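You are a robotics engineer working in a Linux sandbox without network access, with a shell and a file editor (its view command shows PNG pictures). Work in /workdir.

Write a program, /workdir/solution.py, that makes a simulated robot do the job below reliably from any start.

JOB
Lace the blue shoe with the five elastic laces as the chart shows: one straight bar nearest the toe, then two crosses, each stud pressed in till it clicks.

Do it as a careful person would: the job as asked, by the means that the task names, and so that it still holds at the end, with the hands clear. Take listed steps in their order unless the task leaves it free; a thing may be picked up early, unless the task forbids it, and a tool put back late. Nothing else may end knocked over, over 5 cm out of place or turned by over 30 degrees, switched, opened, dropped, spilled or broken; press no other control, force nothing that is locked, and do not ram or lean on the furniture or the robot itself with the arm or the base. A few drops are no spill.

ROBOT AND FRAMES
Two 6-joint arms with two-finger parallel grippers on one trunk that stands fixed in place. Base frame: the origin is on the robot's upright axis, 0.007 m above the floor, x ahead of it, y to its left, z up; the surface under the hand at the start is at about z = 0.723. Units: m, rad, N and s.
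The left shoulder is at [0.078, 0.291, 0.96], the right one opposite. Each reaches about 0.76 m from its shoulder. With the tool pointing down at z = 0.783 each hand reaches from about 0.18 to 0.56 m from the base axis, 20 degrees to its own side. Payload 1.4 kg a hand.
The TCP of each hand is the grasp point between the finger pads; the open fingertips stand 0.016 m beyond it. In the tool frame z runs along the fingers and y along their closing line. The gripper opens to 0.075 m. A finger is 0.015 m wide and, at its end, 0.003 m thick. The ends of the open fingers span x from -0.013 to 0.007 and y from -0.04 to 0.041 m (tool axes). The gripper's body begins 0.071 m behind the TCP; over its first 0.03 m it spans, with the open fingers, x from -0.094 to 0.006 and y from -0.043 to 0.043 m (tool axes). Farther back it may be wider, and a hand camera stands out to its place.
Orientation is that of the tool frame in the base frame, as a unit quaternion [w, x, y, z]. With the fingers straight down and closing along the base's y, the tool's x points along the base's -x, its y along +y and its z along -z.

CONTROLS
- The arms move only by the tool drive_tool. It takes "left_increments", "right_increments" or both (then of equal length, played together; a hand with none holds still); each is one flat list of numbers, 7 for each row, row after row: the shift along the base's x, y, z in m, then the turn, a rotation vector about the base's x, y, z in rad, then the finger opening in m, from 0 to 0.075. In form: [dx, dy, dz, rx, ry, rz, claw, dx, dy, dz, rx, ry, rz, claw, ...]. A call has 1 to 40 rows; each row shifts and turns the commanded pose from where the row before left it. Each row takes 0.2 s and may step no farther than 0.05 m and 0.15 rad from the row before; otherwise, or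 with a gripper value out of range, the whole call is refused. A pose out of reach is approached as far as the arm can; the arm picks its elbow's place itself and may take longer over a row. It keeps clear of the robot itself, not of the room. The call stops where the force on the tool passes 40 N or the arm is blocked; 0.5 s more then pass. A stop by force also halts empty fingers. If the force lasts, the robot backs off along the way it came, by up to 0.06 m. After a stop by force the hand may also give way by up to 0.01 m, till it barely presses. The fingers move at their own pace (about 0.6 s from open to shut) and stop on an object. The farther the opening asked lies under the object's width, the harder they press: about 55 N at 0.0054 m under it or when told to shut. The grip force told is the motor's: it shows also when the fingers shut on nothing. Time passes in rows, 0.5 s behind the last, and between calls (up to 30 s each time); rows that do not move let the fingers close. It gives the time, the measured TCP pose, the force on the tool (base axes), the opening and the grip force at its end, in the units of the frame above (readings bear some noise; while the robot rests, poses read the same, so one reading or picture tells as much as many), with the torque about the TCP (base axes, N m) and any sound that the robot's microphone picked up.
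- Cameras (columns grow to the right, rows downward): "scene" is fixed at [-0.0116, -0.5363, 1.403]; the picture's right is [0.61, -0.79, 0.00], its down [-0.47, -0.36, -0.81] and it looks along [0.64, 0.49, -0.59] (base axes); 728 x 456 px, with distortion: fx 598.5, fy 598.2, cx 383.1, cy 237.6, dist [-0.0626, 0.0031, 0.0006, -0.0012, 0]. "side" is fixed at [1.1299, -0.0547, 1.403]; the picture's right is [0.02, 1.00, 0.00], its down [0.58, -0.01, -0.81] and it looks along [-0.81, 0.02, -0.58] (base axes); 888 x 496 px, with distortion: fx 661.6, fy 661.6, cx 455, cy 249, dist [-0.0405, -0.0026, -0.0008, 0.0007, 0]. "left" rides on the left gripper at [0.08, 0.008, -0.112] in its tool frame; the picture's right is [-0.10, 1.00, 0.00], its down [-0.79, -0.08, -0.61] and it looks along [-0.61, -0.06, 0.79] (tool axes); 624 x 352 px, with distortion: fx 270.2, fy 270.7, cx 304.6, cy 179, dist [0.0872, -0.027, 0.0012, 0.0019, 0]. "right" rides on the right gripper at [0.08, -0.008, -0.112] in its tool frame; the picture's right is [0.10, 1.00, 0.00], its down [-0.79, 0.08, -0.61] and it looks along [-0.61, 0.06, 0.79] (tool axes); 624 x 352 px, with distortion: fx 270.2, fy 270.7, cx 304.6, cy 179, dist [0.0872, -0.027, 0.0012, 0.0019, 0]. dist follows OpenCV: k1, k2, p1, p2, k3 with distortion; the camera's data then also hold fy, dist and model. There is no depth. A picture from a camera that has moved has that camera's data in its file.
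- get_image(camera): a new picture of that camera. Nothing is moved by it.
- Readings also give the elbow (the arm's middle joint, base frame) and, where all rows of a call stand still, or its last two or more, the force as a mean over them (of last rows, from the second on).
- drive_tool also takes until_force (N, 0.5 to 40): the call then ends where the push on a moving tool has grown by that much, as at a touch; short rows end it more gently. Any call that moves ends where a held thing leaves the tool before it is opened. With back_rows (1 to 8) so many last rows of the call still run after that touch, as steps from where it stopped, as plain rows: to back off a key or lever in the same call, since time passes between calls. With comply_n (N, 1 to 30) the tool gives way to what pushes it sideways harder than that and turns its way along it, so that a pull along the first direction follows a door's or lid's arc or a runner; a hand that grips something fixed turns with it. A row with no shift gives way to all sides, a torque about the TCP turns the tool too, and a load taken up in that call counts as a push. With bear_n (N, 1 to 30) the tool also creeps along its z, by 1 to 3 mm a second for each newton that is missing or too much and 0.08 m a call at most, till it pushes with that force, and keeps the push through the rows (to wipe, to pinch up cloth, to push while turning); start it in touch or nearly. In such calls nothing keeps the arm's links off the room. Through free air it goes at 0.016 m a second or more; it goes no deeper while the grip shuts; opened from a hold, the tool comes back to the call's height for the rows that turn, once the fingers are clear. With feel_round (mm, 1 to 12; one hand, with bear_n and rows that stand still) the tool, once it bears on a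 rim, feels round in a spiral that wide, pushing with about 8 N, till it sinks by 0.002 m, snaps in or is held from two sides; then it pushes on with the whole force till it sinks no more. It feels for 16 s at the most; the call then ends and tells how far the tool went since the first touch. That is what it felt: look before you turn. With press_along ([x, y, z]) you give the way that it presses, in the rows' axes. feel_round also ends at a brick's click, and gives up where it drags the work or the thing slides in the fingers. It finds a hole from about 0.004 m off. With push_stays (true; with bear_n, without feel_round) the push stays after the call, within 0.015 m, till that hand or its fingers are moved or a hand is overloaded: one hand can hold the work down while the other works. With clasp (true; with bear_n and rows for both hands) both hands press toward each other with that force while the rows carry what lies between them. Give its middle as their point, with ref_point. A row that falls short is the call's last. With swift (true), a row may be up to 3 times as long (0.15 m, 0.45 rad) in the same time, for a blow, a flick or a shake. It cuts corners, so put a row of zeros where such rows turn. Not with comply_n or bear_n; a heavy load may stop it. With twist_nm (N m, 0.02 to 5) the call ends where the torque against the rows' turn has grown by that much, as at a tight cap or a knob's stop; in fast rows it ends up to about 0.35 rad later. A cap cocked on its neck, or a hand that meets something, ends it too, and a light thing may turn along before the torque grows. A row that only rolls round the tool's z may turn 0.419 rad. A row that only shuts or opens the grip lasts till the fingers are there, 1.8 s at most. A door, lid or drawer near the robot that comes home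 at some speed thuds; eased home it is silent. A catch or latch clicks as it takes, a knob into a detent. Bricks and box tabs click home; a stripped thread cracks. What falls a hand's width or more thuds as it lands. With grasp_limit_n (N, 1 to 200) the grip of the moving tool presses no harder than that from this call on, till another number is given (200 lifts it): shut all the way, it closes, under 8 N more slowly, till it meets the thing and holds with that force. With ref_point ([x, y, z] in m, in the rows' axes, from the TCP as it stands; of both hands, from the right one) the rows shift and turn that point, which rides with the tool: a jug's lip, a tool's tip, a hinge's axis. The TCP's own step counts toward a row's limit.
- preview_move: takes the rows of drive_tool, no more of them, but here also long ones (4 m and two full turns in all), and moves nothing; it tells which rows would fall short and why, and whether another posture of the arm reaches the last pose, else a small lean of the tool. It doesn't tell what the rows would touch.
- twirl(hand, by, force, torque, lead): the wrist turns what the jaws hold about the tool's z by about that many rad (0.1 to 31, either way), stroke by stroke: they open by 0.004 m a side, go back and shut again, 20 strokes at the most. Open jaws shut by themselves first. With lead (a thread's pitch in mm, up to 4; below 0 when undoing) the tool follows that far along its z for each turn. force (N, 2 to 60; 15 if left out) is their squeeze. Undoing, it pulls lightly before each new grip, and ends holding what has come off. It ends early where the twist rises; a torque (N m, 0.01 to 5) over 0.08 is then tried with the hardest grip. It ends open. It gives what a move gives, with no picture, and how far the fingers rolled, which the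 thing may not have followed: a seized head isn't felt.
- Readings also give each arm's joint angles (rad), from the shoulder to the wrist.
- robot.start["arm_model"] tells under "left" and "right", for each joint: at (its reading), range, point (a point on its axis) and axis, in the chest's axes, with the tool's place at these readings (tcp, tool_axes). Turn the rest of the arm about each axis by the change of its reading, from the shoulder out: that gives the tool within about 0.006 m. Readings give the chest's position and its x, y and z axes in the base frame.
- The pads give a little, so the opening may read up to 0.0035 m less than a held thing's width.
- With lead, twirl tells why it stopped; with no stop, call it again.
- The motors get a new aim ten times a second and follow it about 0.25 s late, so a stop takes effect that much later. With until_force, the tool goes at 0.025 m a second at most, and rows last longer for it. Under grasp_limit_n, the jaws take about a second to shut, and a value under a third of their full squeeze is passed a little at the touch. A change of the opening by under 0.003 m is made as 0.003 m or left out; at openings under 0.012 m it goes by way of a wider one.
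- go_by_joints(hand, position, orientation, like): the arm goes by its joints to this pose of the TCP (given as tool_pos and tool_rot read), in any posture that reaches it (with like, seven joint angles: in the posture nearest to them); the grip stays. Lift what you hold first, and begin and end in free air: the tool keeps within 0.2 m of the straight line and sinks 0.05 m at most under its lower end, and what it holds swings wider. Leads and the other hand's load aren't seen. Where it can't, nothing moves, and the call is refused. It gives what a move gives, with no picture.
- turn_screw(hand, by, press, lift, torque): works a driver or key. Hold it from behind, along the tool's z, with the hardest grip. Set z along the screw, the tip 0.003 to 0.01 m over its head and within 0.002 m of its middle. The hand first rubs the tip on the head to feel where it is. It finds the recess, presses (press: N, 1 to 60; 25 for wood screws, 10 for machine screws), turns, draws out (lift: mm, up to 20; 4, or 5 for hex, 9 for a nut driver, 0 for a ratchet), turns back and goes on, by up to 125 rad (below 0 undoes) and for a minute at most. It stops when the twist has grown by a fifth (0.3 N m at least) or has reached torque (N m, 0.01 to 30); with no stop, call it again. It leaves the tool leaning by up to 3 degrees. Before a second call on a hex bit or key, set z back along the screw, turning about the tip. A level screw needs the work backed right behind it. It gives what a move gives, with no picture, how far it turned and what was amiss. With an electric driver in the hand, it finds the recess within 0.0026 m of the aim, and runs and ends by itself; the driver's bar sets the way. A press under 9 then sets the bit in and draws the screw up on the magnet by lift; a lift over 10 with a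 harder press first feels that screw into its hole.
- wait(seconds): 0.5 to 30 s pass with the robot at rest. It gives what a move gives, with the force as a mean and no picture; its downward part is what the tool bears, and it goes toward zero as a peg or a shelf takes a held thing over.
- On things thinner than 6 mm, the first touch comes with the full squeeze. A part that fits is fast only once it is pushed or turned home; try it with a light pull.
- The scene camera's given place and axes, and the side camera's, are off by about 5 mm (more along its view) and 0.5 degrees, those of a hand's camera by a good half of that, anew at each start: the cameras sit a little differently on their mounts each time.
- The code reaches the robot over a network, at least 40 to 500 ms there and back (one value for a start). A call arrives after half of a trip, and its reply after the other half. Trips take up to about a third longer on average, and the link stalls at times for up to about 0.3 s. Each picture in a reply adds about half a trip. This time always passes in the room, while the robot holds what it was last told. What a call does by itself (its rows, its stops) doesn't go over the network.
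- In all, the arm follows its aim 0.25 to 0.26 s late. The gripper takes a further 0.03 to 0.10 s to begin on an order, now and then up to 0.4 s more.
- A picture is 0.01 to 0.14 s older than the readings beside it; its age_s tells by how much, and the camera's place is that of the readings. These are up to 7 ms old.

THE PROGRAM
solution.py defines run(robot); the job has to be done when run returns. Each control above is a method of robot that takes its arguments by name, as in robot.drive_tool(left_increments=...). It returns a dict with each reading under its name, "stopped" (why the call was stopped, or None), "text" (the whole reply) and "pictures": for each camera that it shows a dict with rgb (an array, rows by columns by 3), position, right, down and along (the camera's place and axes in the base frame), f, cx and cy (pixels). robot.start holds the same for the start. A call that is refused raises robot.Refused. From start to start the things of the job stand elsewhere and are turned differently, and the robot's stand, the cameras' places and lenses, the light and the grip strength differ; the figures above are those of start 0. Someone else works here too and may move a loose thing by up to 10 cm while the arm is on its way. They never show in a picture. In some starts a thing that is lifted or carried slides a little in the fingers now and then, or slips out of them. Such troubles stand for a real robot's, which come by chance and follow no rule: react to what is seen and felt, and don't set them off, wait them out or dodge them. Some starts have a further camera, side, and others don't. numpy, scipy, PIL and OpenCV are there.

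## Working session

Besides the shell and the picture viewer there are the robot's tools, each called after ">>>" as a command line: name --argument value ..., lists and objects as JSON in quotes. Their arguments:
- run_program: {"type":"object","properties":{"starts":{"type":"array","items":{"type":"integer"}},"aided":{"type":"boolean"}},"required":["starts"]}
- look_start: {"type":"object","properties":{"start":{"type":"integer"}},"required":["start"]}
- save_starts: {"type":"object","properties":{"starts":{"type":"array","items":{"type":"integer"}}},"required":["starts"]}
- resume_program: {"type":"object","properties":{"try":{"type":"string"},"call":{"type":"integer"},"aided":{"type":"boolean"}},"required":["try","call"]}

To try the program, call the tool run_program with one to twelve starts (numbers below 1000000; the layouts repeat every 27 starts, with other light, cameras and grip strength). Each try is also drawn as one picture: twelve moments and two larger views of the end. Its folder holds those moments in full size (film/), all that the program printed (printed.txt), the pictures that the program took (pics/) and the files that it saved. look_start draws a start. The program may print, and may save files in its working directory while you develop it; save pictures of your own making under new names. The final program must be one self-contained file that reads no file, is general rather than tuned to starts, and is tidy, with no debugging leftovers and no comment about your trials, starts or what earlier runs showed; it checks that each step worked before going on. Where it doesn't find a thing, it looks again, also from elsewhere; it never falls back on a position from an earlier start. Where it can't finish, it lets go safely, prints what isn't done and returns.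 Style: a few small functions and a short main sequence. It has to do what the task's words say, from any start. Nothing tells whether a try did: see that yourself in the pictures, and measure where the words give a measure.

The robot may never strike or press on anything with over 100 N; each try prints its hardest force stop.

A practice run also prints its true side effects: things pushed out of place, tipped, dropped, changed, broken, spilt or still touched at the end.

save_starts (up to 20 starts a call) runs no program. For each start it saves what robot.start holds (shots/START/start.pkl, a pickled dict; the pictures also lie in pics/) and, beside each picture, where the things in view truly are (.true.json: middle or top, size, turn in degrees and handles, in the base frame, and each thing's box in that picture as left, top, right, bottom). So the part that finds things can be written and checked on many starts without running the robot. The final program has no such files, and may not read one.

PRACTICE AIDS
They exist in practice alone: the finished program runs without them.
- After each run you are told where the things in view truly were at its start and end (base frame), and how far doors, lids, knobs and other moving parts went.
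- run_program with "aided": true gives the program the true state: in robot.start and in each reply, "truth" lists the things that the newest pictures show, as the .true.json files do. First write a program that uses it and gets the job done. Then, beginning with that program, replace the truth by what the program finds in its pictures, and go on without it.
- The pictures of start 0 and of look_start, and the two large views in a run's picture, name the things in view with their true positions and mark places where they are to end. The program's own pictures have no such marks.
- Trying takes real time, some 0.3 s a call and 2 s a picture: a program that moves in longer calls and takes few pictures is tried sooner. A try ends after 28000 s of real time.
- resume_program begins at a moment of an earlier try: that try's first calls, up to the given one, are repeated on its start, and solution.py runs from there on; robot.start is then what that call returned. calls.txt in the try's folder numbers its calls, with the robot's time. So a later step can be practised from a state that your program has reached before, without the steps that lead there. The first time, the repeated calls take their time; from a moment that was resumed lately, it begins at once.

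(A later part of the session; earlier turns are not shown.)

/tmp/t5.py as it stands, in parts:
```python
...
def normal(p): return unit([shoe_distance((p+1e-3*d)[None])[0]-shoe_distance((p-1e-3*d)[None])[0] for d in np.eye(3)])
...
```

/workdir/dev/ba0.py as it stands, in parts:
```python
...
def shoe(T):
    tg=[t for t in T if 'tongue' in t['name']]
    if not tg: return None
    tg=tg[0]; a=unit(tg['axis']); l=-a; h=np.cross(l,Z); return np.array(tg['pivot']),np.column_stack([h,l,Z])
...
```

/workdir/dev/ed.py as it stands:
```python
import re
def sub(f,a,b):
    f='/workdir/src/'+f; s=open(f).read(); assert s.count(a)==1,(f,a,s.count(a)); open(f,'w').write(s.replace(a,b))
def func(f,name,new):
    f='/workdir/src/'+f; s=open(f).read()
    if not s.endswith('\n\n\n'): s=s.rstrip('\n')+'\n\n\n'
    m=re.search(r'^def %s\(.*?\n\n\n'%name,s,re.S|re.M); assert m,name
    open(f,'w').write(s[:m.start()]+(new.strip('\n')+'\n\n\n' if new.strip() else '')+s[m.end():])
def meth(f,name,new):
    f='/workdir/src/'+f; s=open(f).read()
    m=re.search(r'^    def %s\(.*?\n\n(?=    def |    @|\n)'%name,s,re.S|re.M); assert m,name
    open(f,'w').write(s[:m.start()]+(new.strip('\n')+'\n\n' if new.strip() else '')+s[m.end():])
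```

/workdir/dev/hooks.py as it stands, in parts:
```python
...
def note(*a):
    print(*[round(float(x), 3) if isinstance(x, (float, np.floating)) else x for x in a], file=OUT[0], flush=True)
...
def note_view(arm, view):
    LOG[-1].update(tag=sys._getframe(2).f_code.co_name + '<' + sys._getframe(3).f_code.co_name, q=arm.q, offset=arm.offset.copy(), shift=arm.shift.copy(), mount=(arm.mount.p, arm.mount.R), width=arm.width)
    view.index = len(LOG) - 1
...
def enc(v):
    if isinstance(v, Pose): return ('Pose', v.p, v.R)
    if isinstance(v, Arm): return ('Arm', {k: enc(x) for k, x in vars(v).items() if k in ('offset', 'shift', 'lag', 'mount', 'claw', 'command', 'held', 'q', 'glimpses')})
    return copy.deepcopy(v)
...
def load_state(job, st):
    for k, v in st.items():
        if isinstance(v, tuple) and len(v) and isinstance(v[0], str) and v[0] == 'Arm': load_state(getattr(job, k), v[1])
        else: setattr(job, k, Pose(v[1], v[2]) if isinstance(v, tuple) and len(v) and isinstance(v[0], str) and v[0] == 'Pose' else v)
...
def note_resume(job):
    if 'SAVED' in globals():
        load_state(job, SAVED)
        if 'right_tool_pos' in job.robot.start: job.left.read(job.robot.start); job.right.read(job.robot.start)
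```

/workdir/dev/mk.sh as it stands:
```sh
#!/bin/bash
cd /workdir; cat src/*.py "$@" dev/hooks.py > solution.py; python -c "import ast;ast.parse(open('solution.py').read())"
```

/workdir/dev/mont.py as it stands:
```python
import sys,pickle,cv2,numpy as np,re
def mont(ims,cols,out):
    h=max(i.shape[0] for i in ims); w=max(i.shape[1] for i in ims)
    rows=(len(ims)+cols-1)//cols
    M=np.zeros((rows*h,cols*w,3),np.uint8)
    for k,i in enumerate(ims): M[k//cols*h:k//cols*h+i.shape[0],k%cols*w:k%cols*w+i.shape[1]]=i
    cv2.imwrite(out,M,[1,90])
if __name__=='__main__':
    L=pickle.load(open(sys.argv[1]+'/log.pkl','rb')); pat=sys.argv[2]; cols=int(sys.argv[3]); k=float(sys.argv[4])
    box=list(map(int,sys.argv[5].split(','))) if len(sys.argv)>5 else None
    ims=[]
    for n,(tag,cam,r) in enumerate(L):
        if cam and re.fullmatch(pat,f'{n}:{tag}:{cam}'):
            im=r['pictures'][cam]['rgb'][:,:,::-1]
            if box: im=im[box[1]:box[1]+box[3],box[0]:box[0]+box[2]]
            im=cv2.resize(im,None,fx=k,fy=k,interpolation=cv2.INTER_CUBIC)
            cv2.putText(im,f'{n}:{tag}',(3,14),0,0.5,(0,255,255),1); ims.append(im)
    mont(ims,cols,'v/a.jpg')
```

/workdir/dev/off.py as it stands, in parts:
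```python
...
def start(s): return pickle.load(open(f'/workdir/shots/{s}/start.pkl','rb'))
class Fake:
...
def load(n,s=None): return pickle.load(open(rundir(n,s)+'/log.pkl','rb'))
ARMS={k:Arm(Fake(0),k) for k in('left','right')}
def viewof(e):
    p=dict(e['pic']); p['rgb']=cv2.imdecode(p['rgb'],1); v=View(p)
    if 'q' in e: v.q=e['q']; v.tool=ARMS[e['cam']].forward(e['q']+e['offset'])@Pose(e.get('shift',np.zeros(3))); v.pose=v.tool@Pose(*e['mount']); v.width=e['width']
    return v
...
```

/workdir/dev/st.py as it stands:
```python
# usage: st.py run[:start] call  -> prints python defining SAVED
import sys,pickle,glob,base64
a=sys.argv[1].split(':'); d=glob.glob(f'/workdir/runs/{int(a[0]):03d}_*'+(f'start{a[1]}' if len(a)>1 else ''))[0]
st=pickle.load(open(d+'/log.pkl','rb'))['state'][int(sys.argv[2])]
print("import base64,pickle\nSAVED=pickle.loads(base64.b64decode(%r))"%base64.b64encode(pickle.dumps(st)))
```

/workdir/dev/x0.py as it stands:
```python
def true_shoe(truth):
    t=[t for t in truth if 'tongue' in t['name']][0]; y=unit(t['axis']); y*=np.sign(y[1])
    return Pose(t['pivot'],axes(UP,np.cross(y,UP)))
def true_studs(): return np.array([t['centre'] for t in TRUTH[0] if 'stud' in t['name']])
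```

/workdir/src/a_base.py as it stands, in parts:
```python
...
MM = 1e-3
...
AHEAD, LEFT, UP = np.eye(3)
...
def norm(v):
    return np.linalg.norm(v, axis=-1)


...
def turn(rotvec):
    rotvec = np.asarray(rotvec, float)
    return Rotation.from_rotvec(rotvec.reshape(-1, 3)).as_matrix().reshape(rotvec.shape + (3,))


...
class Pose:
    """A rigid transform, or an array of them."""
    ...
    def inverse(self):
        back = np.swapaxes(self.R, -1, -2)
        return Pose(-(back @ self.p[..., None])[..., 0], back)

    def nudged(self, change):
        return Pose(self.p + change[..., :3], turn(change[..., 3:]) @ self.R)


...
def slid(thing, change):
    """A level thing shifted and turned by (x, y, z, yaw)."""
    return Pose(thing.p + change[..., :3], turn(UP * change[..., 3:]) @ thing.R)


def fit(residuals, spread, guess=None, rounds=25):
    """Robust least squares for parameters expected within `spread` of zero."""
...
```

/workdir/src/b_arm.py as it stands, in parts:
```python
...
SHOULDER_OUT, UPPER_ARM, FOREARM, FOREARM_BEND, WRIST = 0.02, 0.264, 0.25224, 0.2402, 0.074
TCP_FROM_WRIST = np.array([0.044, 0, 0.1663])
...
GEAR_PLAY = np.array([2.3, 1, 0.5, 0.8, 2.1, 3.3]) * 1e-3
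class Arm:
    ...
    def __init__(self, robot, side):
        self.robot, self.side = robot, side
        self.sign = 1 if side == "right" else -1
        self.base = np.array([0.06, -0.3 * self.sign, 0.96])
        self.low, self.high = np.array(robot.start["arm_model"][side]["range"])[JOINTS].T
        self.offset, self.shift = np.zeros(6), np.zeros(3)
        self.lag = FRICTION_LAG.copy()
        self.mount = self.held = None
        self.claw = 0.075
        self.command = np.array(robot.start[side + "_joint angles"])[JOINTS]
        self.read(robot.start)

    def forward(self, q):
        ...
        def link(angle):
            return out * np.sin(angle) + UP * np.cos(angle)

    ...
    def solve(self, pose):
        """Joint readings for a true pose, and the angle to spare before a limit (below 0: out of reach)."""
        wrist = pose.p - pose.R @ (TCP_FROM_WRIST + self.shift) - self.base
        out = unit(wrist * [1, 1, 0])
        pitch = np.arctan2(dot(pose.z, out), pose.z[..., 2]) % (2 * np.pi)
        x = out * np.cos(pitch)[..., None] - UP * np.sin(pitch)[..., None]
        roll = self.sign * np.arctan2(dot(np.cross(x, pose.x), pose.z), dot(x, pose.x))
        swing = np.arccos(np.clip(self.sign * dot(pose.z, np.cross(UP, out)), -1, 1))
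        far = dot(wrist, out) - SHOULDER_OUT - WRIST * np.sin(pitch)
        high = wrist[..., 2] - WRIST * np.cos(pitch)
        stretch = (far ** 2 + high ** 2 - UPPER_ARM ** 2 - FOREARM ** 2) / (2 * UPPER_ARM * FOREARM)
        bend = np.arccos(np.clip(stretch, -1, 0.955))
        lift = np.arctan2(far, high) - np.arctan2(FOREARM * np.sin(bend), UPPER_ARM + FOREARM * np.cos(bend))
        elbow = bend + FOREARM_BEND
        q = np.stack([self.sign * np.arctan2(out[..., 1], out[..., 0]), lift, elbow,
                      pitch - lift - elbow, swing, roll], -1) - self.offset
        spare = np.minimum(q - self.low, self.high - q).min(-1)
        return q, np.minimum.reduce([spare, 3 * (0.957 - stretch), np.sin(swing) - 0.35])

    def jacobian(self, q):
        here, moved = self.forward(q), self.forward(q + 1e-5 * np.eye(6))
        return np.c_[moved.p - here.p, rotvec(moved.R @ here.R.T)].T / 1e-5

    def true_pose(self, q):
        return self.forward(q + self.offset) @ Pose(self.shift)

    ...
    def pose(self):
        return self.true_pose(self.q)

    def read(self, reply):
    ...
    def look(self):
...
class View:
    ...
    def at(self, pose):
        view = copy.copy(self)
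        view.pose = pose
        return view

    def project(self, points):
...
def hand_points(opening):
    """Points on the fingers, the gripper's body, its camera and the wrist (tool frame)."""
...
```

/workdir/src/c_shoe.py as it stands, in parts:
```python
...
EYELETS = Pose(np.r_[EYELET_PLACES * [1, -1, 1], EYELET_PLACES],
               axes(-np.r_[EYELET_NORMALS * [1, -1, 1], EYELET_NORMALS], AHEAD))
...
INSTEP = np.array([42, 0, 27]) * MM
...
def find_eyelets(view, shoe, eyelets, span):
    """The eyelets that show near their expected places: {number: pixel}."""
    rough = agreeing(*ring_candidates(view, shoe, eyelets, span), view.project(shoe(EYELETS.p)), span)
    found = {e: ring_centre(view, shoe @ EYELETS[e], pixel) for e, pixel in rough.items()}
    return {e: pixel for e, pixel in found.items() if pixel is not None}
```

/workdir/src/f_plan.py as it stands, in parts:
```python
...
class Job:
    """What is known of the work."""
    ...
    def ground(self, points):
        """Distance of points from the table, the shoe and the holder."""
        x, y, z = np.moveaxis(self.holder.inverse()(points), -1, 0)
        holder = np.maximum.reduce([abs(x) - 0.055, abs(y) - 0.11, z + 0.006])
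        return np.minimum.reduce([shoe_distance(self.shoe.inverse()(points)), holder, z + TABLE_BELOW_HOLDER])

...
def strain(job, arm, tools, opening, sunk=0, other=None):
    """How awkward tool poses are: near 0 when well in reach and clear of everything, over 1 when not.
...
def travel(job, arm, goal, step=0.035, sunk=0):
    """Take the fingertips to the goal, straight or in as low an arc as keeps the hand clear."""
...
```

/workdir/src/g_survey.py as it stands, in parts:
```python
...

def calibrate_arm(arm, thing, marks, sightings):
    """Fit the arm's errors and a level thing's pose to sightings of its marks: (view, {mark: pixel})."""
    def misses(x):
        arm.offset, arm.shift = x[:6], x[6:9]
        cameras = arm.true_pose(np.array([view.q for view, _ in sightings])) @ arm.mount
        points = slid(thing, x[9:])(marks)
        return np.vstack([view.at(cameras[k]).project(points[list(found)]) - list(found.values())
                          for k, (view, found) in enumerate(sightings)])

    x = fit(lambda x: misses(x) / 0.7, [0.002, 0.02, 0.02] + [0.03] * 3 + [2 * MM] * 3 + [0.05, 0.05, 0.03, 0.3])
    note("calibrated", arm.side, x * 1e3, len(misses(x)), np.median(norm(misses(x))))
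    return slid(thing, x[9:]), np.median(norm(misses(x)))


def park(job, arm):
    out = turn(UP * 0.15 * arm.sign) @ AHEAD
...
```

```bash
cd /workdir && sed -n '/STATE 31/,/STATE 46/p;/STATE 66/,$p' runs/024_start1/out.txt | grep -v "^    \|File" | cut -c1-150; python dev/show.py 24 30,38,65,69-72 edge 4; cp v/a.jpg v/b.jpg; python dev/show.py 24 38,48-53,69-72 full 2
```

```text
STATE 31
   best at the eyelet 0.206
   best for the right hand to get there 0.02
  [32] r t=173.9 lag [-10  14 -14   7  22 -22] F [-6.3, -0.6, -2.0] w 0.01 58.0  
  [33] r t=176.4 lag [ -9  19  23 -26  16 -22] F [1.4, 0.5, 3.6] w 0.01 58.0  
   best for the right hand to get there 0.001
  [34] r t=180.2 lag [-10  19  23 -27 -13 -22] F [0.8, 2.0, 3.0] w 0.01 57.5  
held [ 2.03 -0.08 12.14] [ 0.28 -0.01  0.96] 0.488 was [ 1.95  0.   12.46] [-0.08  0.    1.  ]
eyelets {3: [1.5, 1.3], 4: [1.2, 1.2], 1: [2.4, 0.9], 2: [1.9, 1.2]}
   best at the eyelet 0.436
  [36] r t=182.7 lag [ -2  23  22 -35 -43 -24] F [-0.9, -0.4, 4.5] w 0.01 58.0  
settle [ 7.12  0.68 -2.33] [-6.85  0.88 -1.5   9.36 28.04  3.16]
  [37] r t=184.5 lag [ 16  22  21 -35 -47 -20] F [-0.9, -1.5, 4.1] w 0.01 58.2  
settle [ 6.14  0.73 -1.78] [-4.81  1.05 -0.63  7.91 25.78 -2.73]
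  [38] r t=186.3 lag [ 12 -25  18 -31 -37  18] F [5.1, -3.5, -1.5] w 0.01 57.8  
settle [ 1.96  1.51 -0.75] [ 0.22 -2.05  3.12  3.76 11.77 -0.36]
  [39] r t=187.8 lag [ 12  23 -23 -32 -36  17] F [-8.0, 0.3, 2.2] w 0.01 57.9  
settle [1.68 1.72 0.04] [0.48 1.18 1.06 4.33 8.65 1.75]
  [40] r t=189.4 lag [ 14  31 -22 -45 -38  14] F [-10.0, 0.2, 4.0] w 0.01 57.9  
  [41] r t=192.4 lag [ 23 101  40   1   9  -8] F [-10.8, -2.5, 23.2] w 0.01 58.2  
pressed [-0.93 -4.52  1.2 ]
  [42] r t=195.4 lag [  6 103  17 -37 -38 -30] F [-15.5, 1.7, 23.0] w 0.01 58.2  ['heard: snap']
pressed [-1.59 -3.08  3.46]
  [43] r t=197.0 lag [ 0  5  2 -6  6  6] F [-0.9, -0.3, 3.2] w 0.01 57.5  
   TRUE [0.456, -0.347, 0.822] yaw -7.0 tilt 29
  [44] r t=198.3 lag [  0   6   2 -12   6   2] F [0.6, 0.0, 0.4] w 0.015 0.1  
  [46] r t=201.7 lag [-11 -27 -22  14 -23 -15] F [-0.2, 1.0, -4.3] w 0.015 0.0  
STATE 46
STATE 66
   best at the eyelet 0.485
   best for the right hand to get there 0.01
  [67] r t=248.0 lag [-10  20   2 -20  -5 -20] F [-1.7, 1.4, 4.8] w 0.01 58.4  
held [-0.65  0.09 15.17] [0.68 0.   0.74] 0.538 was [-0.46  0.   15.81] [0.65 0.   0.76]
eyelets {}
   best at the eyelet 0.865
  [69] r t=250.0 lag [-14  36 -27 -33  29 -22] F [-12.1, 1.5, 11.2] w 0.01 58.2  
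settle [ 1.96  1.97 -2.33] [ 3.71 -8.8   5.6  14.   -7.08  2.01]
  [70] r t=251.6 lag [-16  27 -29 -15  28 -23] F [-10.5, 0.6, 8.9] w 0.01 57.9  
settle [ 1.46  2.25 -1.26] [ 5.01  3.04  5.27 -7.13 -3.64  2.16]
  [71] r t=253.2 lag [-17 -22 -24 -12  29 -23] F [-4.5, 0.7, -4.9] w 0.01 58.0  
settle [ 1.21  2.13 -1.33] [  4.83 -11.76  -1.59  27.59  -3.45   2.11]
  [72] r t=254.8 lag [-17  23   6  -3  30 -22] F [-2.7, 2.3, 7.3] w 0.01 58.1  
settle [ 1.69  1.65 -1.41] [  4.02   6.31   7.9  -15.89  -3.19   0.04]
  [73] r t=256.4 lag [-20  34 -39   3  29 -22] F [-14.1, 2.8, 10.6] w 0.01 57.8  
  [74] r t=259.4 lag [-27  96  18 349  -9  10] F [-13.4, 4.3, 21.8] w 0.01 58.0  
pressed [-2.02  8.49  2.85]
  [75] r t=262.4 lag [-17 116  16 368  35 -28] F [-15.4, 2.2, 27.2] w 0.01 58.4  
pressed [-3.88  7.62  3.5 ]
  [76] r t=265.4 lag [ -8 110  26 302  -6 -11] F [-13.7, 1.3, 23.5] w 0.01 57.5  
pressed [-7.03  6.89  3.81]
  [77] r t=267.0 lag [ 0 -7 -7 60  7 -4] F [-6.1, 0.8, 1.6] w 0.01 58.5  
  [78] r t=268.9 lag [  5 -21  14  24  13  17] F [3.5, -1.8, -6.1] w 0.01 57.8  
Traceback (most recent call last):
<run_path>.Trouble: the stud did not click

3Traceback (most recent call last):
  File "/workdir/dev/show.py", line 29, in <module>
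    mont(ims,cols,sys.argv[5] if len(sys.argv)>5 else 'v/a.jpg'); print(len(ims))
    ~~~~^^^^^^^^^^^^^^^^^^^^^^^^^^^^^^^^^^^^^^^^^^^^^^^^^^^^^^^^
  File "/workdir/dev/mont.py", line 3, in mont
    h=max(i.shape[0] for i in ims); w=max(i.shape[1] for i in ims)
ValueError: max() iterable argument is empty
```

View /workdir/v/a.jpg

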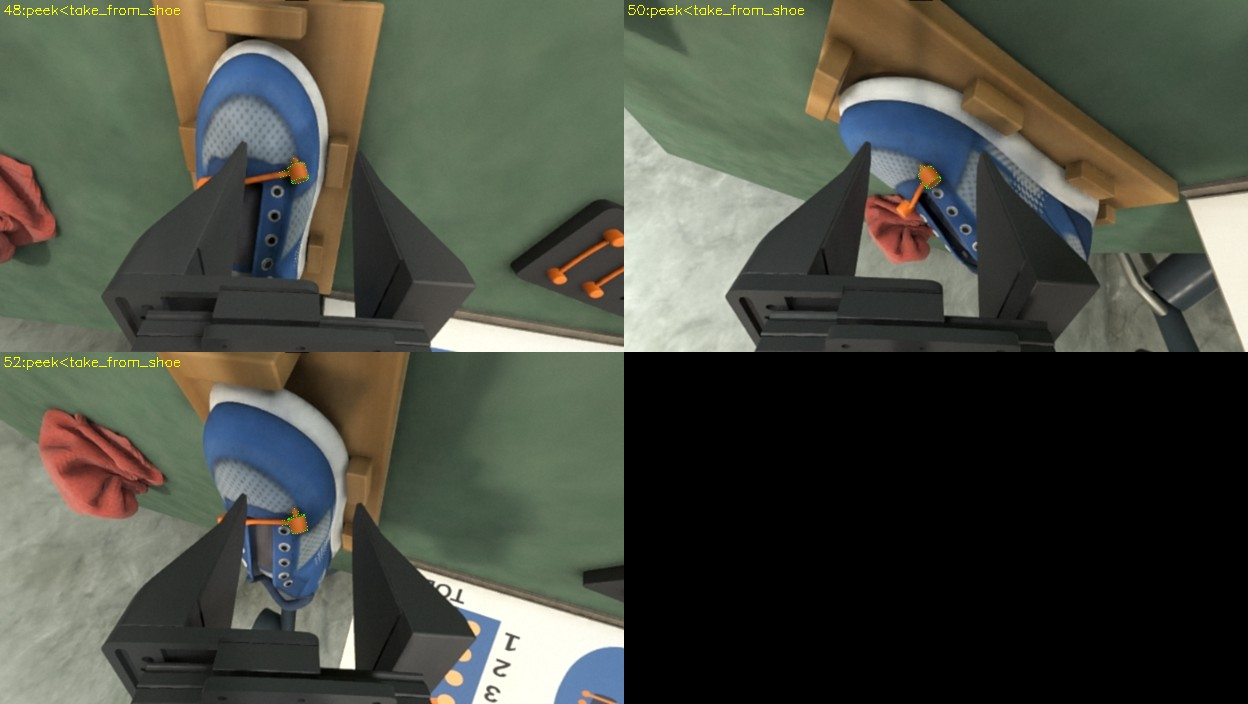

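View /workdir/v/b.jpg

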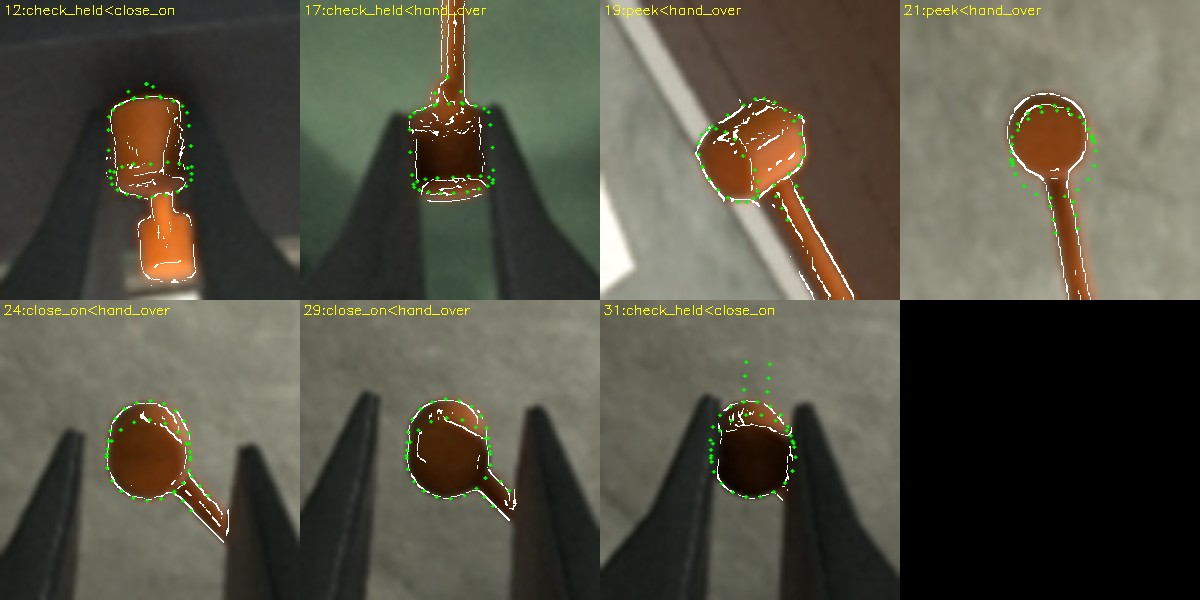

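```bash
cd /workdir && python dev/show.py 24 '^(check_held|seat).*right' edge 4 v/b.jpg;  python dev/show.py 24 '^(check_held|seat).*right' zoom 4; ls runs/024_start1/film; python - <<'E'
exec(open('/workdir/dev/off.py').read())
D=load(24)
for m in D['mov'][-13:]:
    P=ARMS[m['side']].forward(m['q']); print(m['call'],m['side'],m['q'],P.z,P.x)
for e in D['log']:
    if e['call'] in (29,35,66,68): print(e['call'],[(t['centre'],t['yaw'],t['tilt']) for t in e['truth'] if 'stud' in t['name'] and t['centre'][0]<0.5], viewof(e).tool.z)
E
```

```text
4
4
00_103s.png
01_113s.png
02_128s.png
03_137s.png
04_156s.png
05_167s.png
06_186s.png
07_197s.png
08_227s.png
09_240s.png
10_267s.png
11_269s.png
63 right [0.15 0.81 1.34 1.09 1.89 0.24] [-0.05 -0.32 -0.94] [-1.    0.08  0.02]
65 right [0.15 0.8  1.35 1.09 1.89 0.24] [-0.05 -0.32 -0.94] [-1.    0.08  0.02]
67 right [ 0.11  0.33  2.72 -1.01  1.82  0.06] [ 0.89 -0.15 -0.44] [-0.44  0.01 -0.9 ]
69 right [ 0.12  0.39  2.72 -1.13  1.83  0.05] [ 0.91 -0.15 -0.39] [-0.39  0.   -0.92]
70 right [ 0.12  0.4   2.72 -1.15  1.83  0.05] [ 0.91 -0.15 -0.38] [-0.39  0.   -0.92]
71 right [ 0.12  0.39  2.71 -1.11  1.83  0.05] [ 0.91 -0.15 -0.39] [-0.4   0.   -0.92]
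72 right [ 0.12  0.41  2.72 -1.16  1.83  0.05] [ 0.91 -0.15 -0.38] [-0.38  0.   -0.92]
73 right [ 0.12  0.42  2.72 -1.18  1.83  0.05] [ 0.92 -0.15 -0.37] [-0.38  0.   -0.93]
74 right [ 0.11  0.44  2.72 -1.17  1.84  0.04] [ 0.9  -0.16 -0.4 ] [-0.4  -0.01 -0.92]
75 right [ 0.05  0.52  2.77 -1.37  1.7   0.09] [ 0.94 -0.08 -0.34] [-0.33  0.07 -0.94]
76 right [-0.05  0.49  2.76 -1.3   1.49  0.15] [ 0.93  0.03 -0.36] [-0.36  0.17 -0.92]
77 right [-0.05  0.5   2.76 -1.36  1.48  0.15] [ 0.95  0.04 -0.32] [-0.32  0.17 -0.93]
78 right [-0.04  0.4   2.79 -1.31  1.51  0.16] [ 0.95  0.03 -0.3 ] [-0.3   0.17 -0.94]
35 [([0.451, -0.289, 0.816], -175.0, 32), ([0.452, -0.347, 0.831], -5.0, 24)] [ 0.38  0.02 -0.92]
66 [([0.445, -0.288, 0.814], -177.0, 41), ([0.456, -0.347, 0.822], -7.0, 28)] [-0.06 -0.35 -0.94]
68 [([0.452, -0.298, 0.822], -169.0, 24), ([0.457, -0.347, 0.822], -7.0, 28)] [ 0.87 -0.17 -0.45]
```

View /workdir/v/a.jpg

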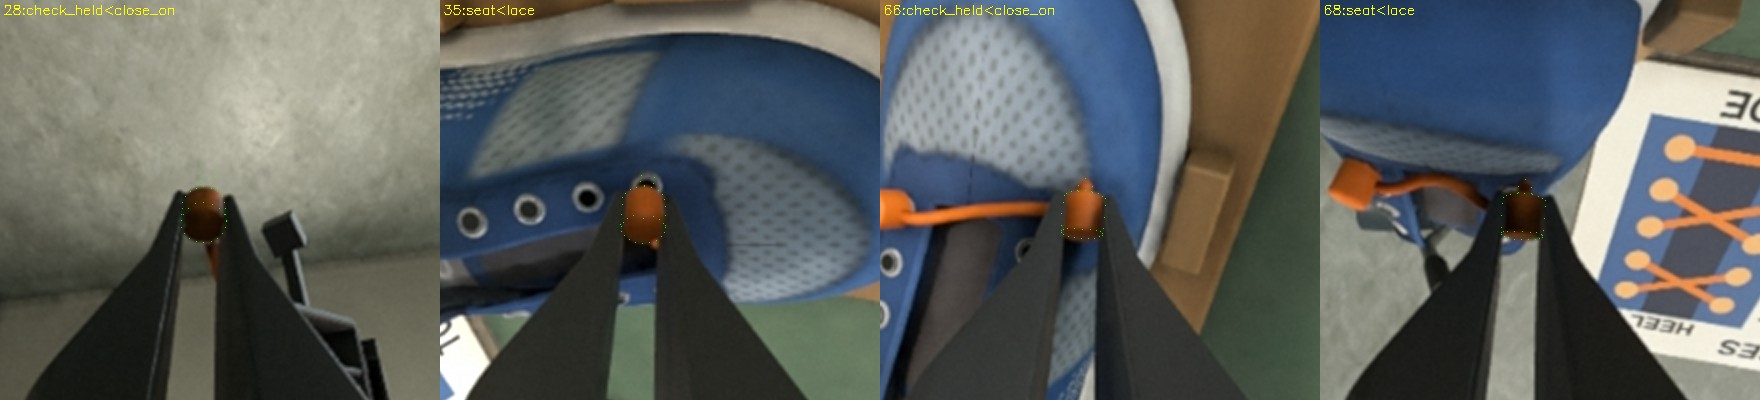

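View /workdir/v/b.jpg

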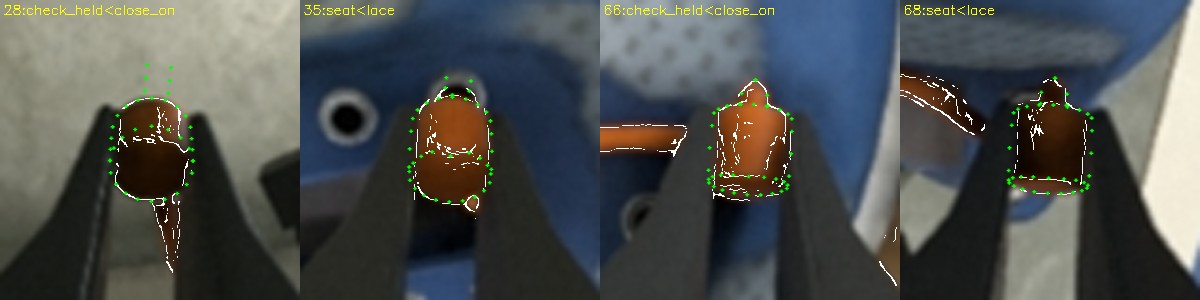

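```bash
cd /workdir && python dev/st.py 24 31 > /tmp/st2.py; cat > /tmp/x.py <<'E'
def run(robot):
    job = Job(robot); note_resume(job)
    R = job.right; rng = np.random.default_rng(1); n = 0
    while n < 70:
        q = rng.uniform([-0.3, 0.0, 0.8, -1.35, 0.5, -1.7], [0.7, 1.2, 2.8, 1.35, 2.6, 1.7])
        if n % 2: q = R.q + rng.normal(0, 0.05, 6)
        P = R.true_pose(q)
        if not (0.3 < P.p[0] < 0.55 and -0.45 < P.p[1] < 0.05 and 0.84 < P.p[2] < 0.98) or P.z[2] > 0.1 or job.ground(P.p[None]) < 0.06: continue
        if strain(job, R, P[None], 0.012, -0.025) > 0.3 or P(hand_points(0.012))[:, 0].min() < 0.2 or P(hand_points(0.012))[:, 0].max() > 0.6: continue
        try: travel(job, R, P, sunk=-0.02)
        except Trouble: continue
        R.look(); n += 1
E
dev/mk.sh /tmp/st2.py /tmp/x.py
```

```text
(no output)
```

>>> resume_program --try "024_start1" --call 67 --aided true

```text
start 1: the program ran to its end; ended at 473 s after 141 calls; force stops 0; side effects: elastic b is still touched; elastic is still touched; picture: runs/025_start1/film.png
truly, at the start (base frame, m): orange elastic lace middle [0.642, 0.134, 0.744]; lace stud middle [0.613, 0.146, 0.744], turned -112.0 degrees; lace stud middle [0.671, 0.122, 0.744], turned 68.0 degrees; orange elastic lace middle [0.626, 0.095, 0.744]; lace stud middle [0.597, 0.107, 0.744], turned -112.0 degrees; lace stud middle [0.655, 0.083, 0.744], turned 68.0 degrees; orange elastic lace middle [0.61, 0.056, 0.744]; lace stud middle [0.582, 0.068, 0.744], turned -112.0 degrees; lace stud middle [0.639, 0.045, 0.744], turned 68.0 degrees; orange elastic lace middle [0.594, 0.017, 0.744]; lace stud middle [0.566, 0.029, 0.744], turned -112.0 degrees; lace stud middle [0.623, 0.006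, 0.744], turned 68.0 degrees; orange elastic lace middle [0.579, -0.021, 0.744]; lace stud middle [0.55, -0.01, 0.744], turned -112.0 degrees; lace stud middle [0.607, -0.033, 0.744], turned 68.0 degrees; blue shoe tongue middle [0.504, -0.329, 0.828], turned to -6.5 degrees (shut -43.0, open 0.0)
truly, at the end (base frame, m): orange elastic lace middle [0.642, 0.134, 0.744]; lace stud middle [0.613, 0.146, 0.744], turned -112.0 degrees; lace stud middle [0.671, 0.122, 0.744], turned 68.0 degrees; orange elastic lace middle [0.626, 0.095, 0.744]; lace stud middle [0.597, 0.107, 0.744], turned -112.0 degrees; lace stud middle [0.655, 0.083, 0.744], turned 68.0 degrees; orange elastic lace middle [0.459, -0.231, 0.867]; lace stud middle [0.461, -0.233, 0.837], turned -176.0 degrees; lace stud middle [0.454, -0.237, 0.891], turned 24.0 degrees; orange elastic lace middle [0.594, 0.017, 0.744]; lace stud middle [0.566, 0.029, 0.744], turned -112.0 degrees; lace stud middle [0.623, 0.006, 0.744], turned 68.0 degrees; orange elastic lace middle [0.579, -0.021, 0.744]; lace stud middle [0.55, -0.01, 0.744], turned -112.0 degrees; lace stud middle [0.607, -0.033, 0.744], turned 68.0 degrees; blue shoe tongue middle [0.504, -0.329, 0.828], turned to -6.5 degrees (shut -43.0, open 0.0)
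truly, parts that move: blue shoe tongue turns from -43 (shut) to 0 (open) degrees: -6.5 at the start, -6.5 to -6.5 on the way, -6.5 at the end
```

```bash
cd /workdir && cat > dev/k1.py <<'E'
exec(open('/workdir/dev/off.py').read())
def data(run,s=None,side='right'):
    D=load(run,s); A=ARMS[side]; Q=[];L=[];P=[];O=[]
    for e in D['log']:
        if e['cam']!=side or not e['tag'].startswith('run'): continue
        m=[m for m in D['mov'] if m['call']<e['call'] and m['side']==side][-1]
        tip=A.forward(e['q'])(np.array([0,0,0.016]))
        S=[t for t in e['truth'] if 'stud' in t['name']]
        if not S: continue
        t=min(S,key=lambda t:norm(t['centre']-tip))
        if norm(t['centre']-tip)>0.03: continue
        lag=m['command']-e['q']; play=np.clip(lag/2,-GEAR_PLAY,GEAR_PLAY)
        Q.append(e['q']+play); L.append(lag-play); P.append(t['centre']); O.append((t['yaw'],t['tilt']))
    return map(np.array,(Q,L,P,O))
def chain(A,q):
    """joint origins and axes"""
    out=AHEAD*np.cos(q[0])+LEFT*np.sin(A.sign*q[0]); link=lambda a:out*np.sin(a)+UP*np.cos(a); n=np.cross(UP,out)
    s=A.base+SHOULDER_OUT*out; e=s+UPPER_ARM*link(q[1]); w=e+FOREARM*link(q[1]+q[2]-FOREARM_BEND); pitch=q[1]+q[2]+q[3]; w2=w+WRIST*link(pitch)
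    T=A.forward(q); J=A.jacobian(q)
    return np.array([A.base,s,e,w,w2,w2]),J[3:].T,T
def gravity(A,q):
    o,ax,T=chain(A,q)
    ms=[(1,1.3,(o[1]+o[2])/2),(2,1.0,(o[2]+o[3])/2),(3,0.45,(o[3]+o[4])/2),(4,0.35,o[4]+0.03*T.z),(5,0.7,o[4]+0.075*T.z),(5,0.12,T(np.array([0.07,0,-0.112])))]
    return np.array([sum(np.cross(c-o[j],-9.81*m*UP)@ax[j] for k,m,c in ms if k>=j) for j in range(6)])
if __name__=='__main__':
    Q,L,P,O=data(sys.argv[1]); A=ARMS['right']; print(len(Q))
    G=np.array([gravity(A,q) for q in Q]); print('G',G.mean(0),G.std(0))
    S=np.clip(L/0.004,-1,1)
    feats={'off':np.ones_like(Q),'play':S,'grav':G,'gain':Q-Q.mean(0),'sin':np.sin(Q),'cos':np.cos(Q),'lag':L*50,'sin2':np.sin(2*Q),'cos2':np.cos(2*Q)}
    for names in (['off'],['off','play'],['off','play','base'],['off','play','grav'],['off','play','gain'],['off','play','grav','base'],['off','play','gain','base'],['off','play','grav','gain'],['off','play','sin','cos'],['off','play','grav','gain','base']):
        F=[feats[n] for n in names if n in feats]
        def res(x):
            q=Q+sum(f*x[9+6*i:15+6*i] for i,f in enumerate(F))
            p=A.forward(q)(x[:3]+[0,0,0.016])
            if 'base' in names: p=(p-A.base)@turn(x[6:9]).T+A.base+x[3:6]
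            return (p-P)*1e3
        x=least_squares(lambda x:np.r_[res(x).ravel(),x*3],np.zeros(9+6*len(F))).x
        print(names,res(x).std(0),'held',x[:3]*1e3,'base',x[3:9]*1e3 if 'base' in names else '')
        for i,n in enumerate(F): print('      ',names[i],x[9+6*i:15+6*i]*1e3)
E
python dev/k1.py 25
```

```text
70
G [-0.    7.89  4.82  0.65 -0.01  0.01] [0.   1.59 0.81 0.71 0.29 0.07]
['off'] [1.05 1.16 1.03] held [ 1.61 -0.76 -3.41] base 
       off [ 12.55  -6.57  10.88 -15.42  25.31  -0.03]
['off', 'play'] [0.82 0.56 1.02] held [ 1.76 -0.81 -3.42] base 
       off [ 12.01  -6.71  11.29 -16.28  24.22  -0.04]
       play [-2.79 -0.44 -0.38 -1.29 -1.92  2.59]
['off', 'play', 'base'] [0.45 0.41 0.41] held [ 1.52 -0.99 -3.46] base [ -2.75   1.95  -1.06   1.26 -25.02   2.69]
       off [  2.7   22.     2.76 -14.54  20.5   -0.04]
       play [-3.31 -0.62 -0.25 -0.97 -1.46  1.01]
['off', 'play', 'grav'] [0.75 0.57 0.76] held [ 1.78 -0.75 -2.97] base 
       off [ 12.32 -20.34  10.6  -16.34  24.98  -0.03]
       play [-2.72 -1.06 -0.35 -1.34 -2.25  0.43]
       grav [-0.    1.37  0.34  2.31  5.39 38.15]
['off', 'play', 'gain'] [0.79 0.57 0.77] held [ 1.77 -0.83 -3.68] base 
       off [ 12.16  -6.21  11.29 -16.89  24.48  -0.04]
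       play [-2.73 -0.87 -0.14 -1.66 -2.14  1.53]
       gain [-0.51  4.44 -3.43 -0.6   1.57 -2.87]
['off', 'play', 'grav', 'base'] [0.33 0.35 0.31] held [ 1.6  -0.88 -2.79] base [ -2.24   2.12  -0.84   1.12 -22.78   2.84]
       off [  2.84   8.89   4.44 -16.05  21.51  -0.04]
       play [-3.18 -0.88 -0.33 -0.6  -1.69 -0.53]
       grav [ 0.    0.75  0.4   4.08  8.51 41.39]
['off', 'play', 'gain', 'base'] [0.37 0.38 0.37] held [ 1.35 -1.   -3.29] base [ -1.08   2.54  -1.27   0.39 -20.42   2.62]
       off [  2.62   9.57  11.02 -13.33  20.98  -0.04]
       play [-3.19 -0.74 -0.18 -0.97 -1.46 -0.3 ]
       gain [ 2.8   4.31 -2.94 -2.59 -1.23  5.04]
['off', 'play', 'grav', 'gain'] [0.73 0.59 0.75] held [ 1.94 -0.69 -3.19] base 
       off [ 12.28 -15.97   9.49 -18.99  24.86  -0.03]
       play [-2.72 -1.03 -0.32 -1.3  -2.25  0.76]
       grav [-0.    0.97  0.43  3.96  6.54 -2.61]
       gain [-0.69  2.4   0.05  1.99  1.42 -6.9 ]
['off', 'play', 'sin', 'cos'] [0.8  0.51 0.74] held [ 1.81 -0.9  -3.75] base 
       off [ 22.67  17.88  11.59 -20.81  23.9   -0.04]
       play [-2.75 -0.92 -0.42 -1.54 -2.24  1.07]
       sin [-3.83 -4.23 -0.22  1.31  1.23 -3.52]
       cos [-10.23 -23.81   2.71   6.54  -1.6    7.43]
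['off', 'play', 'grav', 'gain', 'base'] [0.32 0.34 0.3 ] held [ 1.51 -0.85 -2.82] base [ -2.19   2.27   0.91   1.08 -22.67   2.67]
       off [  2.67  28.06   1.43 -20.7   21.61  -0.04]
       play [-3.18 -0.85 -0.35 -0.6  -1.51 -1.22]
       grav [-0.   -1.01  1.19  7.    6.33 45.71]
       gain [ 0.27 11.46  1.    4.59 -0.75  4.53]
```

```bash
cd /workdir && python - <<'E'
exec(open('dev/ed.py').read())
sub('b_arm.py','self.offset, self.shift = np.zeros(6), np.zeros(3)','self.offset, self.shift, self.lean = np.zeros(6), np.zeros(3), Pose()')
sub('b_arm.py','''        wrist = pose.p - pose.R @ (TCP_FROM_WRIST + self.shift) - self.base
''','''        pose = self.lean.inverse() @ pose
        wrist = pose.p - pose.R @ (TCP_FROM_WRIST + self.shift) - self.base
''')
sub('b_arm.py','return self.forward(q + self.offset) @ Pose(self.shift)','return self.lean @ self.forward(q + self.offset) @ Pose(self.shift)')
func('g_survey.py','calibrate_arm','''
def calibrate_arm(arm, thing, marks, sightings):
    """Fit the arm's errors and a level thing's pose to sightings of its marks: (view, {mark: pixel})."""
    def misses(x):
        arm.offset, arm.shift = x[:6], x[6:9]
        arm.lean = Pose(arm.base, turn([*x[9:11], 0])) @ Pose(-arm.base)
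        cameras = arm.true_pose(np.array([view.q for view, _ in sightings])) @ arm.mount
        points = slid(thing, x[11:])(marks)
        return np.vstack([view.at(cameras[k]).project(points[list(found)]) - list(found.values())
                          for k, (view, found) in enumerate(sightings)])

    x = fit(lambda x: misses(x) / SIG, ARM_ERRORS + [0.05, 0.05, 0.03, 0.3])
    note("calibrated", arm.side, x * 1e3, len(misses(x)), np.median(norm(misses(x))))
    return slid(thing, x[11:]), np.median(norm(misses(x)))
''')
sub('g_survey.py','def calibrate_arm','''ARM_ERRORS = [0.002, 0.015, 0.015] + [0.025] * 3 + [1 * MM] * 3 + [0.02] * 2
SIG = 0.7


def calibrate_arm''')
E
sed -i "s/('offset', 'shift', 'lag'/('offset', 'shift', 'lean', 'lag'/; s/shift=arm.shift.copy(), /shift=arm.shift.copy(), lean=(arm.lean.p, arm.lean.R), /" dev/hooks.py
sed -i "s/v.tool=ARMS/v.tool=Pose(*e.get('lean',()))@ARMS/" dev/off.py
cat > /tmp/t10.py <<'E'
__name__='x'; exec(open('/workdir/dev/k1.py').read()); exec(open('/workdir/dev/x0.py').read())
print(start(1)['chest axes'],start(1)['chest position'])
Q,L,P,O=data(25); D=load(19); job=Job(Fake(1)); load_state(job,D['state'][36]); A=job.right
TS=true_shoe(json.load(open('shots/1/pics/000_scene.true.json'))['things'])
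S=[]
for e in D['log']:
    if 'survey_shoe' in e['tag']:
        v=viewof(e); v.pose=A.true_pose(v.q)@A.mount; S.append((v,find_eyelets(v,job.shoe,range(10),10)))
def ev(shoe):
    q=Q-np.clip(L,-GEAR_PLAY,GEAR_PLAY); T=A.true_pose(q); near=norm(P-TS.p)<0.16
    def res(h): return (shoe.inverse()(T(h))-TS.inverse()(P))*1e3
    h=np.array([1.5,-0.9,12.8])*MM; r=res(h)
    print('   near',near.sum(),r[near].mean(0),r[near].std(0),'all',r.mean(0),r.std(0),'shoe',(TS.inverse()@shoe).p*1e3, 'h',least_squares(lambda h:res(h)[near].ravel(),h).x*1e3)
ev(job.shoe)
E0=EYELETS.p.copy()
for SIG,sh,sc in [(0.7,2,1),(0.7,0.3,1),(1.5,1,1),(3,1,1),(1.5,1,1.01),(1.5,1,0.99),(1.5,1,1.02),(1.5,1,0.98)]:
    ARM_ERRORS[6:9]=[sh*MM]*3; print(SIG,sh,sc,end=' ')
    ev(calibrate_arm(A,job.shoe,(E0-E0.mean(0))*sc+E0.mean(0),S)[0])
E
python /tmp/t10.py
```

```text
[[1.0, 0.0, 0.0], [0.0, 1.0, 0.0], [0.0, 0.0, 1.0]] [-0.0001, -0.0001, 0.96]
   near 22 [0.23 0.84 2.04] [3.15 1.5  1.62] all [ 3.14 -0.58  0.75] [4.09 2.5  2.37] shoe [ -2.49  -4.78 -16.15] h [ 2.64  0.   15.29]
0.7 2 1 calibrated right [ -0.    12.16  28.41 -41.48  23.74 -32.83  -0.52   0.62  -2.34  18.89  22.32  -1.03   2.73  -2.79  -7.07] 65 0.361
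   near 22 [ 0.42 -0.95  2.79] [2.76 0.91 1.93] all [ 2.63 -2.32  4.32] [3.66 2.01 3.63] shoe [ -3.76  -2.16 -18.93] h [ 1.77  0.55 14.95]
0.7 0.3 1 calibrated right [  0.   -10.45  31.61 -41.68  23.81 -30.29  -0.41   0.54  -0.9   19.45  41.15  -1.61   2.63  -3.8   -9.6 ] 65 0.363
   near 22 [ 0.72 -1.27  2.72] [2.39 0.76 1.87] all [ 2.67 -2.12  5.07] [3.42 1.65 4.31] shoe [ -4.34  -2.31 -19.94] h [ 1.7   0.69 14.28]
1.5 1 1 calibrated right [ -0.     3.76  24.55 -35.93  23.57 -26.33  -0.55   0.5   -1.36  14.88  22.34  -0.07   2.25   0.94 -12.03] 65 0.437
   near 22 [ 0.6  -0.97  1.8 ] [2.07 0.66 1.56] all [ 2.02 -1.91  3.32] [2.8  1.43 3.15] shoe [ -2.76  -2.55 -15.21] h [ 1.82  0.28 13.95]
3 1 1 calibrated right [ -0.     2.52  12.84 -22.61  22.86 -14.32  -0.45   0.29  -0.57   7.3   11.88   1.81   1.66   8.34 -21.51] 65 0.761
   near 22 [ 0.94 -0.99  0.21] [1.06 0.67 1.03] all [ 0.84 -1.43  1.16] [1.61 0.79 1.99] shoe [-0.84 -2.97 -7.81] h [ 1.83 -0.21 12.57]
1.5 1 1.01 calibrated right [ -0.     2.81  24.54 -35.95  23.65 -26.38   0.26   0.46  -2.6   14.69  21.93   0.18   2.19   1.47 -11.95] 65 0.478
   near 22 [-0.38 -1.11  2.54] [2.29 0.92 1.39] all [ 1.16 -2.2   3.88] [2.87 1.75 3.1 ] shoe [ -2.51  -2.59 -14.67] h [ 0.96  0.26 15.22]
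1.5 1 0.99 calibrated right [ -0.     8.25  24.34 -36.05  23.46 -26.34  -1.41   0.54  -0.41  14.92  20.07  -0.29   2.31   0.47 -12.02] 65 0.416
   near 22 [ 1.52 -0.76  1.06] [1.97 0.86 1.89] all [ 2.83 -1.66  2.62] [2.89 1.46 3.2 ] shoe [ -2.99  -2.51 -15.68] h [ 2.71  0.25 12.82]
1.5 1 1.02 calibrated right [ -0.     2.41  24.31 -35.79  23.72 -26.45   1.15   0.41  -4.02  14.57  21.45   0.38   2.16   1.89 -11.88] 65 0.498
   near 22 [-1.42 -1.26  3.39] [2.59 1.49 1.49] all [ 0.26 -2.55  4.51] [3.11 2.3  3.2 ] shoe [ -2.31  -2.6  -14.25] h [ 0.03  0.27 16.64]
1.5 1 0.98 calibrated right [ -0.    17.77  23.43 -36.15  23.32 -26.38  -2.33   0.58   0.23  14.69  14.04  -0.44   2.39   0.05 -11.92] 65 0.435
   near 22 [ 2.39 -0.49  0.33] [1.98 1.22 2.32] all [ 3.61 -1.47  1.74] [3.12 1.74 3.18] shoe [ -3.15  -2.44 -16.1 ] h [ 3.64  0.19 11.82]
```

```bash
cd /workdir && cat > /tmp/t11.py <<'E'
exec(open('/tmp/t10.py').read().split('def ev')[0])
G=np.array([gravity(A,q) for q in Q]); SG=np.clip(L/0.004,-1,1)
def model(x,Q,SG,G): return Pose(A.base+x[3:6],turn(x[6:9]))@Pose(-A.base)@A.forward(Q+x[9:15]+SG*x[15:21]+G*x[21:27])
x0=least_squares(lambda x:np.r_[((model(x,Q,SG,G)(x[:3]+[0,0,0.016])-P)*1e3).ravel(),x*3,x[1]*1e4,x[26]*100],np.zeros(27)).x; print(x0*1e3)
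V=[]
for run in (19,24,25):
    D=load(run)
    for e in D['log']:
        if e['cam']!='right' or 'find_work' in e['tag']: continue
        m=[m for m in D['mov'] if m['call']<e['call'] and m['side']=='right'][-1]; lag=m['command']-e['q']; play=np.clip(lag/2,-GEAR_PLAY,GEAR_PLAY)
        v=viewof(e); q=e['q']+play; s=np.clip((lag-play)/0.004,-1,1); g=gravity(A,q); v.pose=model(x0,q,s,g)@A.mount
        f=find_eyelets(v,TS,range(10),14)
        if len(f)>=4: V.append((v,f,q,s,g,run,e['call']))
print(len(V)); VQ,VS,VG=(np.array([v[k] for v in V]) for k in(2,3,4))
def res(x,split=False):
    C=model(x,VQ,VS,VG)@A.mount.nudged(x[27:33]); out=[]
    E=TS((EYELETS.p-INSTEP)@turn(x[43:46]).T*(1+x[42])+INSTEP+x[33:36])
    for k,(v,f,*_) in enumerate(V):
        w=v.at(C[k]); w.focal=v.focal*(1+x[36:38]); w.centre=v.centre+x[38:40]*270; w.dist=v.dist+np.r_[x[40:42],0,0,0]
        out.append(w.project(E[list(f)])-list(f.values()))
    a=((model(x,Q,SG,G)(x[:3]+[0,0,0.016])-P)*1e3); b=np.vstack(out)
    return (a,b,out) if split else np.r_[a.ravel()/0.35,b.ravel()/0.3,x*10]
for name,free in [('none',[33,34,35]),('mount',range(27,36)),('intr',range(27,40)),('mount+rot',[*range(27,36),43,44,45]),('all',range(27,46))]:
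    idx=np.r_[:27,list(free)]
    def full(y): x=np.zeros(46); x[idx]=y; return x
    x=full(least_squares(lambda y:res(full(y)),np.r_[x0,np.zeros(len(idx)-27)],loss='soft_l1').x); a,b,out=res(x,True)
    print(name,a.std(),np.median(norm(b)),'\n  held,base',x[:9]*1e3,'\n  off',x[9:15]*1e3,'play',x[15:21]*1e3,'grav',x[21:27]*1e3,'\n  mount',x[27:33]*1e3,'eye',x[33:36]*1e3,'intr',x[36:42]*1e3,'scale,rot',x[42:]*1e3)
E
python /tmp/t11.py
```

```text
[[1.0, 0.0, 0.0], [0.0, 1.0, 0.0], [0.0, 0.0, 1.0]] [-0.0001, -0.0001, 0.96]
[  1.57  -0.    -2.87  -2.24   2.13  -1.03   1.13 -22.57   2.8    2.8    8.55   4.55 -15.62  21.51 -19.25  -3.16  -0.86  -0.31  -0.65  -1.62  -0.71  -0.     0.76   0.32   4.1    8.1    1.11]
30
none 0.4902847030088993 0.5978141925082294 
  held,base [  1.68  -0.15  -2.36  -2.82   1.72   2.01   0.15 -12.53   3.52] 
  off [  3.51  10.67   0.33 -15.87  24.65 -13.97] play [-3.31 -0.94 -0.2  -1.12 -1.98  0.37] grav [-0.    0.29  0.53  5.44 14.96 -5.24] 
  mount [0. 0. 0. 0. 0. 0.] eye [-0.53 -0.53  1.72] intr [0. 0. 0. 0. 0. 0.] scale,rot [0. 0. 0. 0.]
mount 0.4288336006304832 0.5769399471319884 
  held,base [  1.63  -0.47  -2.57  -2.4    1.86   1.13   0.4  -14.62   3.36] 
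  off [  3.36   7.69   1.49 -14.99  23.82  -7.17] play [-3.26 -0.99 -0.24 -1.04 -1.82  0.04] grav [ 0.    0.59  0.6   4.51 12.67 -4.73] 
  mount [-0.32 -0.8  -0.43  0.51 -0.53 -7.04] eye [-0.66 -0.22  2.2 ] intr [0. 0. 0. 0. 0. 0.] scale,rot [0. 0. 0. 0.]
intr 0.4230509655581382 0.5884646358308518 
  held,base [  1.61  -0.49  -2.8   -2.18   1.79   0.87   0.75 -15.42   3.6 ] 
  off [  3.61   8.54   3.14 -15.54  24.39  -6.55] play [-3.27 -1.   -0.13 -0.97 -1.8  -0.43] grav [ -0.     0.56   0.47   3.32   9.46 -20.81] 
  mount [-0.73 -1.81  0.38  0.09  4.74 -6.29] eye [-0.55 -0.11  2.43] intr [-5.52 -0.73 -4.72 -8.48  0.    0.  ] scale,rot [0. 0. 0. 0.]
mount+rot 0.4002444496122438 0.4340579819763598 
  held,base [  1.67  -0.48  -2.61  -2.79   1.94   0.2    0.05 -16.36   3.12] 
  off [  3.12   8.6    0.86 -15.95  23.51  -6.9 ] play [-3.3  -0.99 -0.29 -1.28 -1.75 -0.15] grav [-0.    0.46  0.62  4.33 11.69  7.2 ] 
  mount [ 0.09 -0.47 -0.44  2.   -1.65 -6.82] eye [-0.47 -0.35  2.34] intr [0. 0. 0. 0. 0. 0.] scale,rot [  0.   -10.73 -39.12  -8.26]
all 0.3665592165246184 0.3743572684847416 
  held,base [  1.58  -0.5   -2.78  -2.04   2.09  -0.82   1.38 -20.76   3.22] 
  off [  3.22   5.79   5.02 -15.6   23.61  -6.37] play [-3.26 -1.06 -0.17 -0.88 -1.63 -0.97] grav [  0.     0.86   0.42   3.99   9.17 -16.72] 
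  mount [-1.76 -1.54  0.91  0.75  4.57 -6.14] eye [-0.64  0.11  3.09] intr [-7.81 -3.61 -4.4  -7.02 -6.84  1.64] scale,rot [ -9.02 -11.67 -36.46 -10.19]
```

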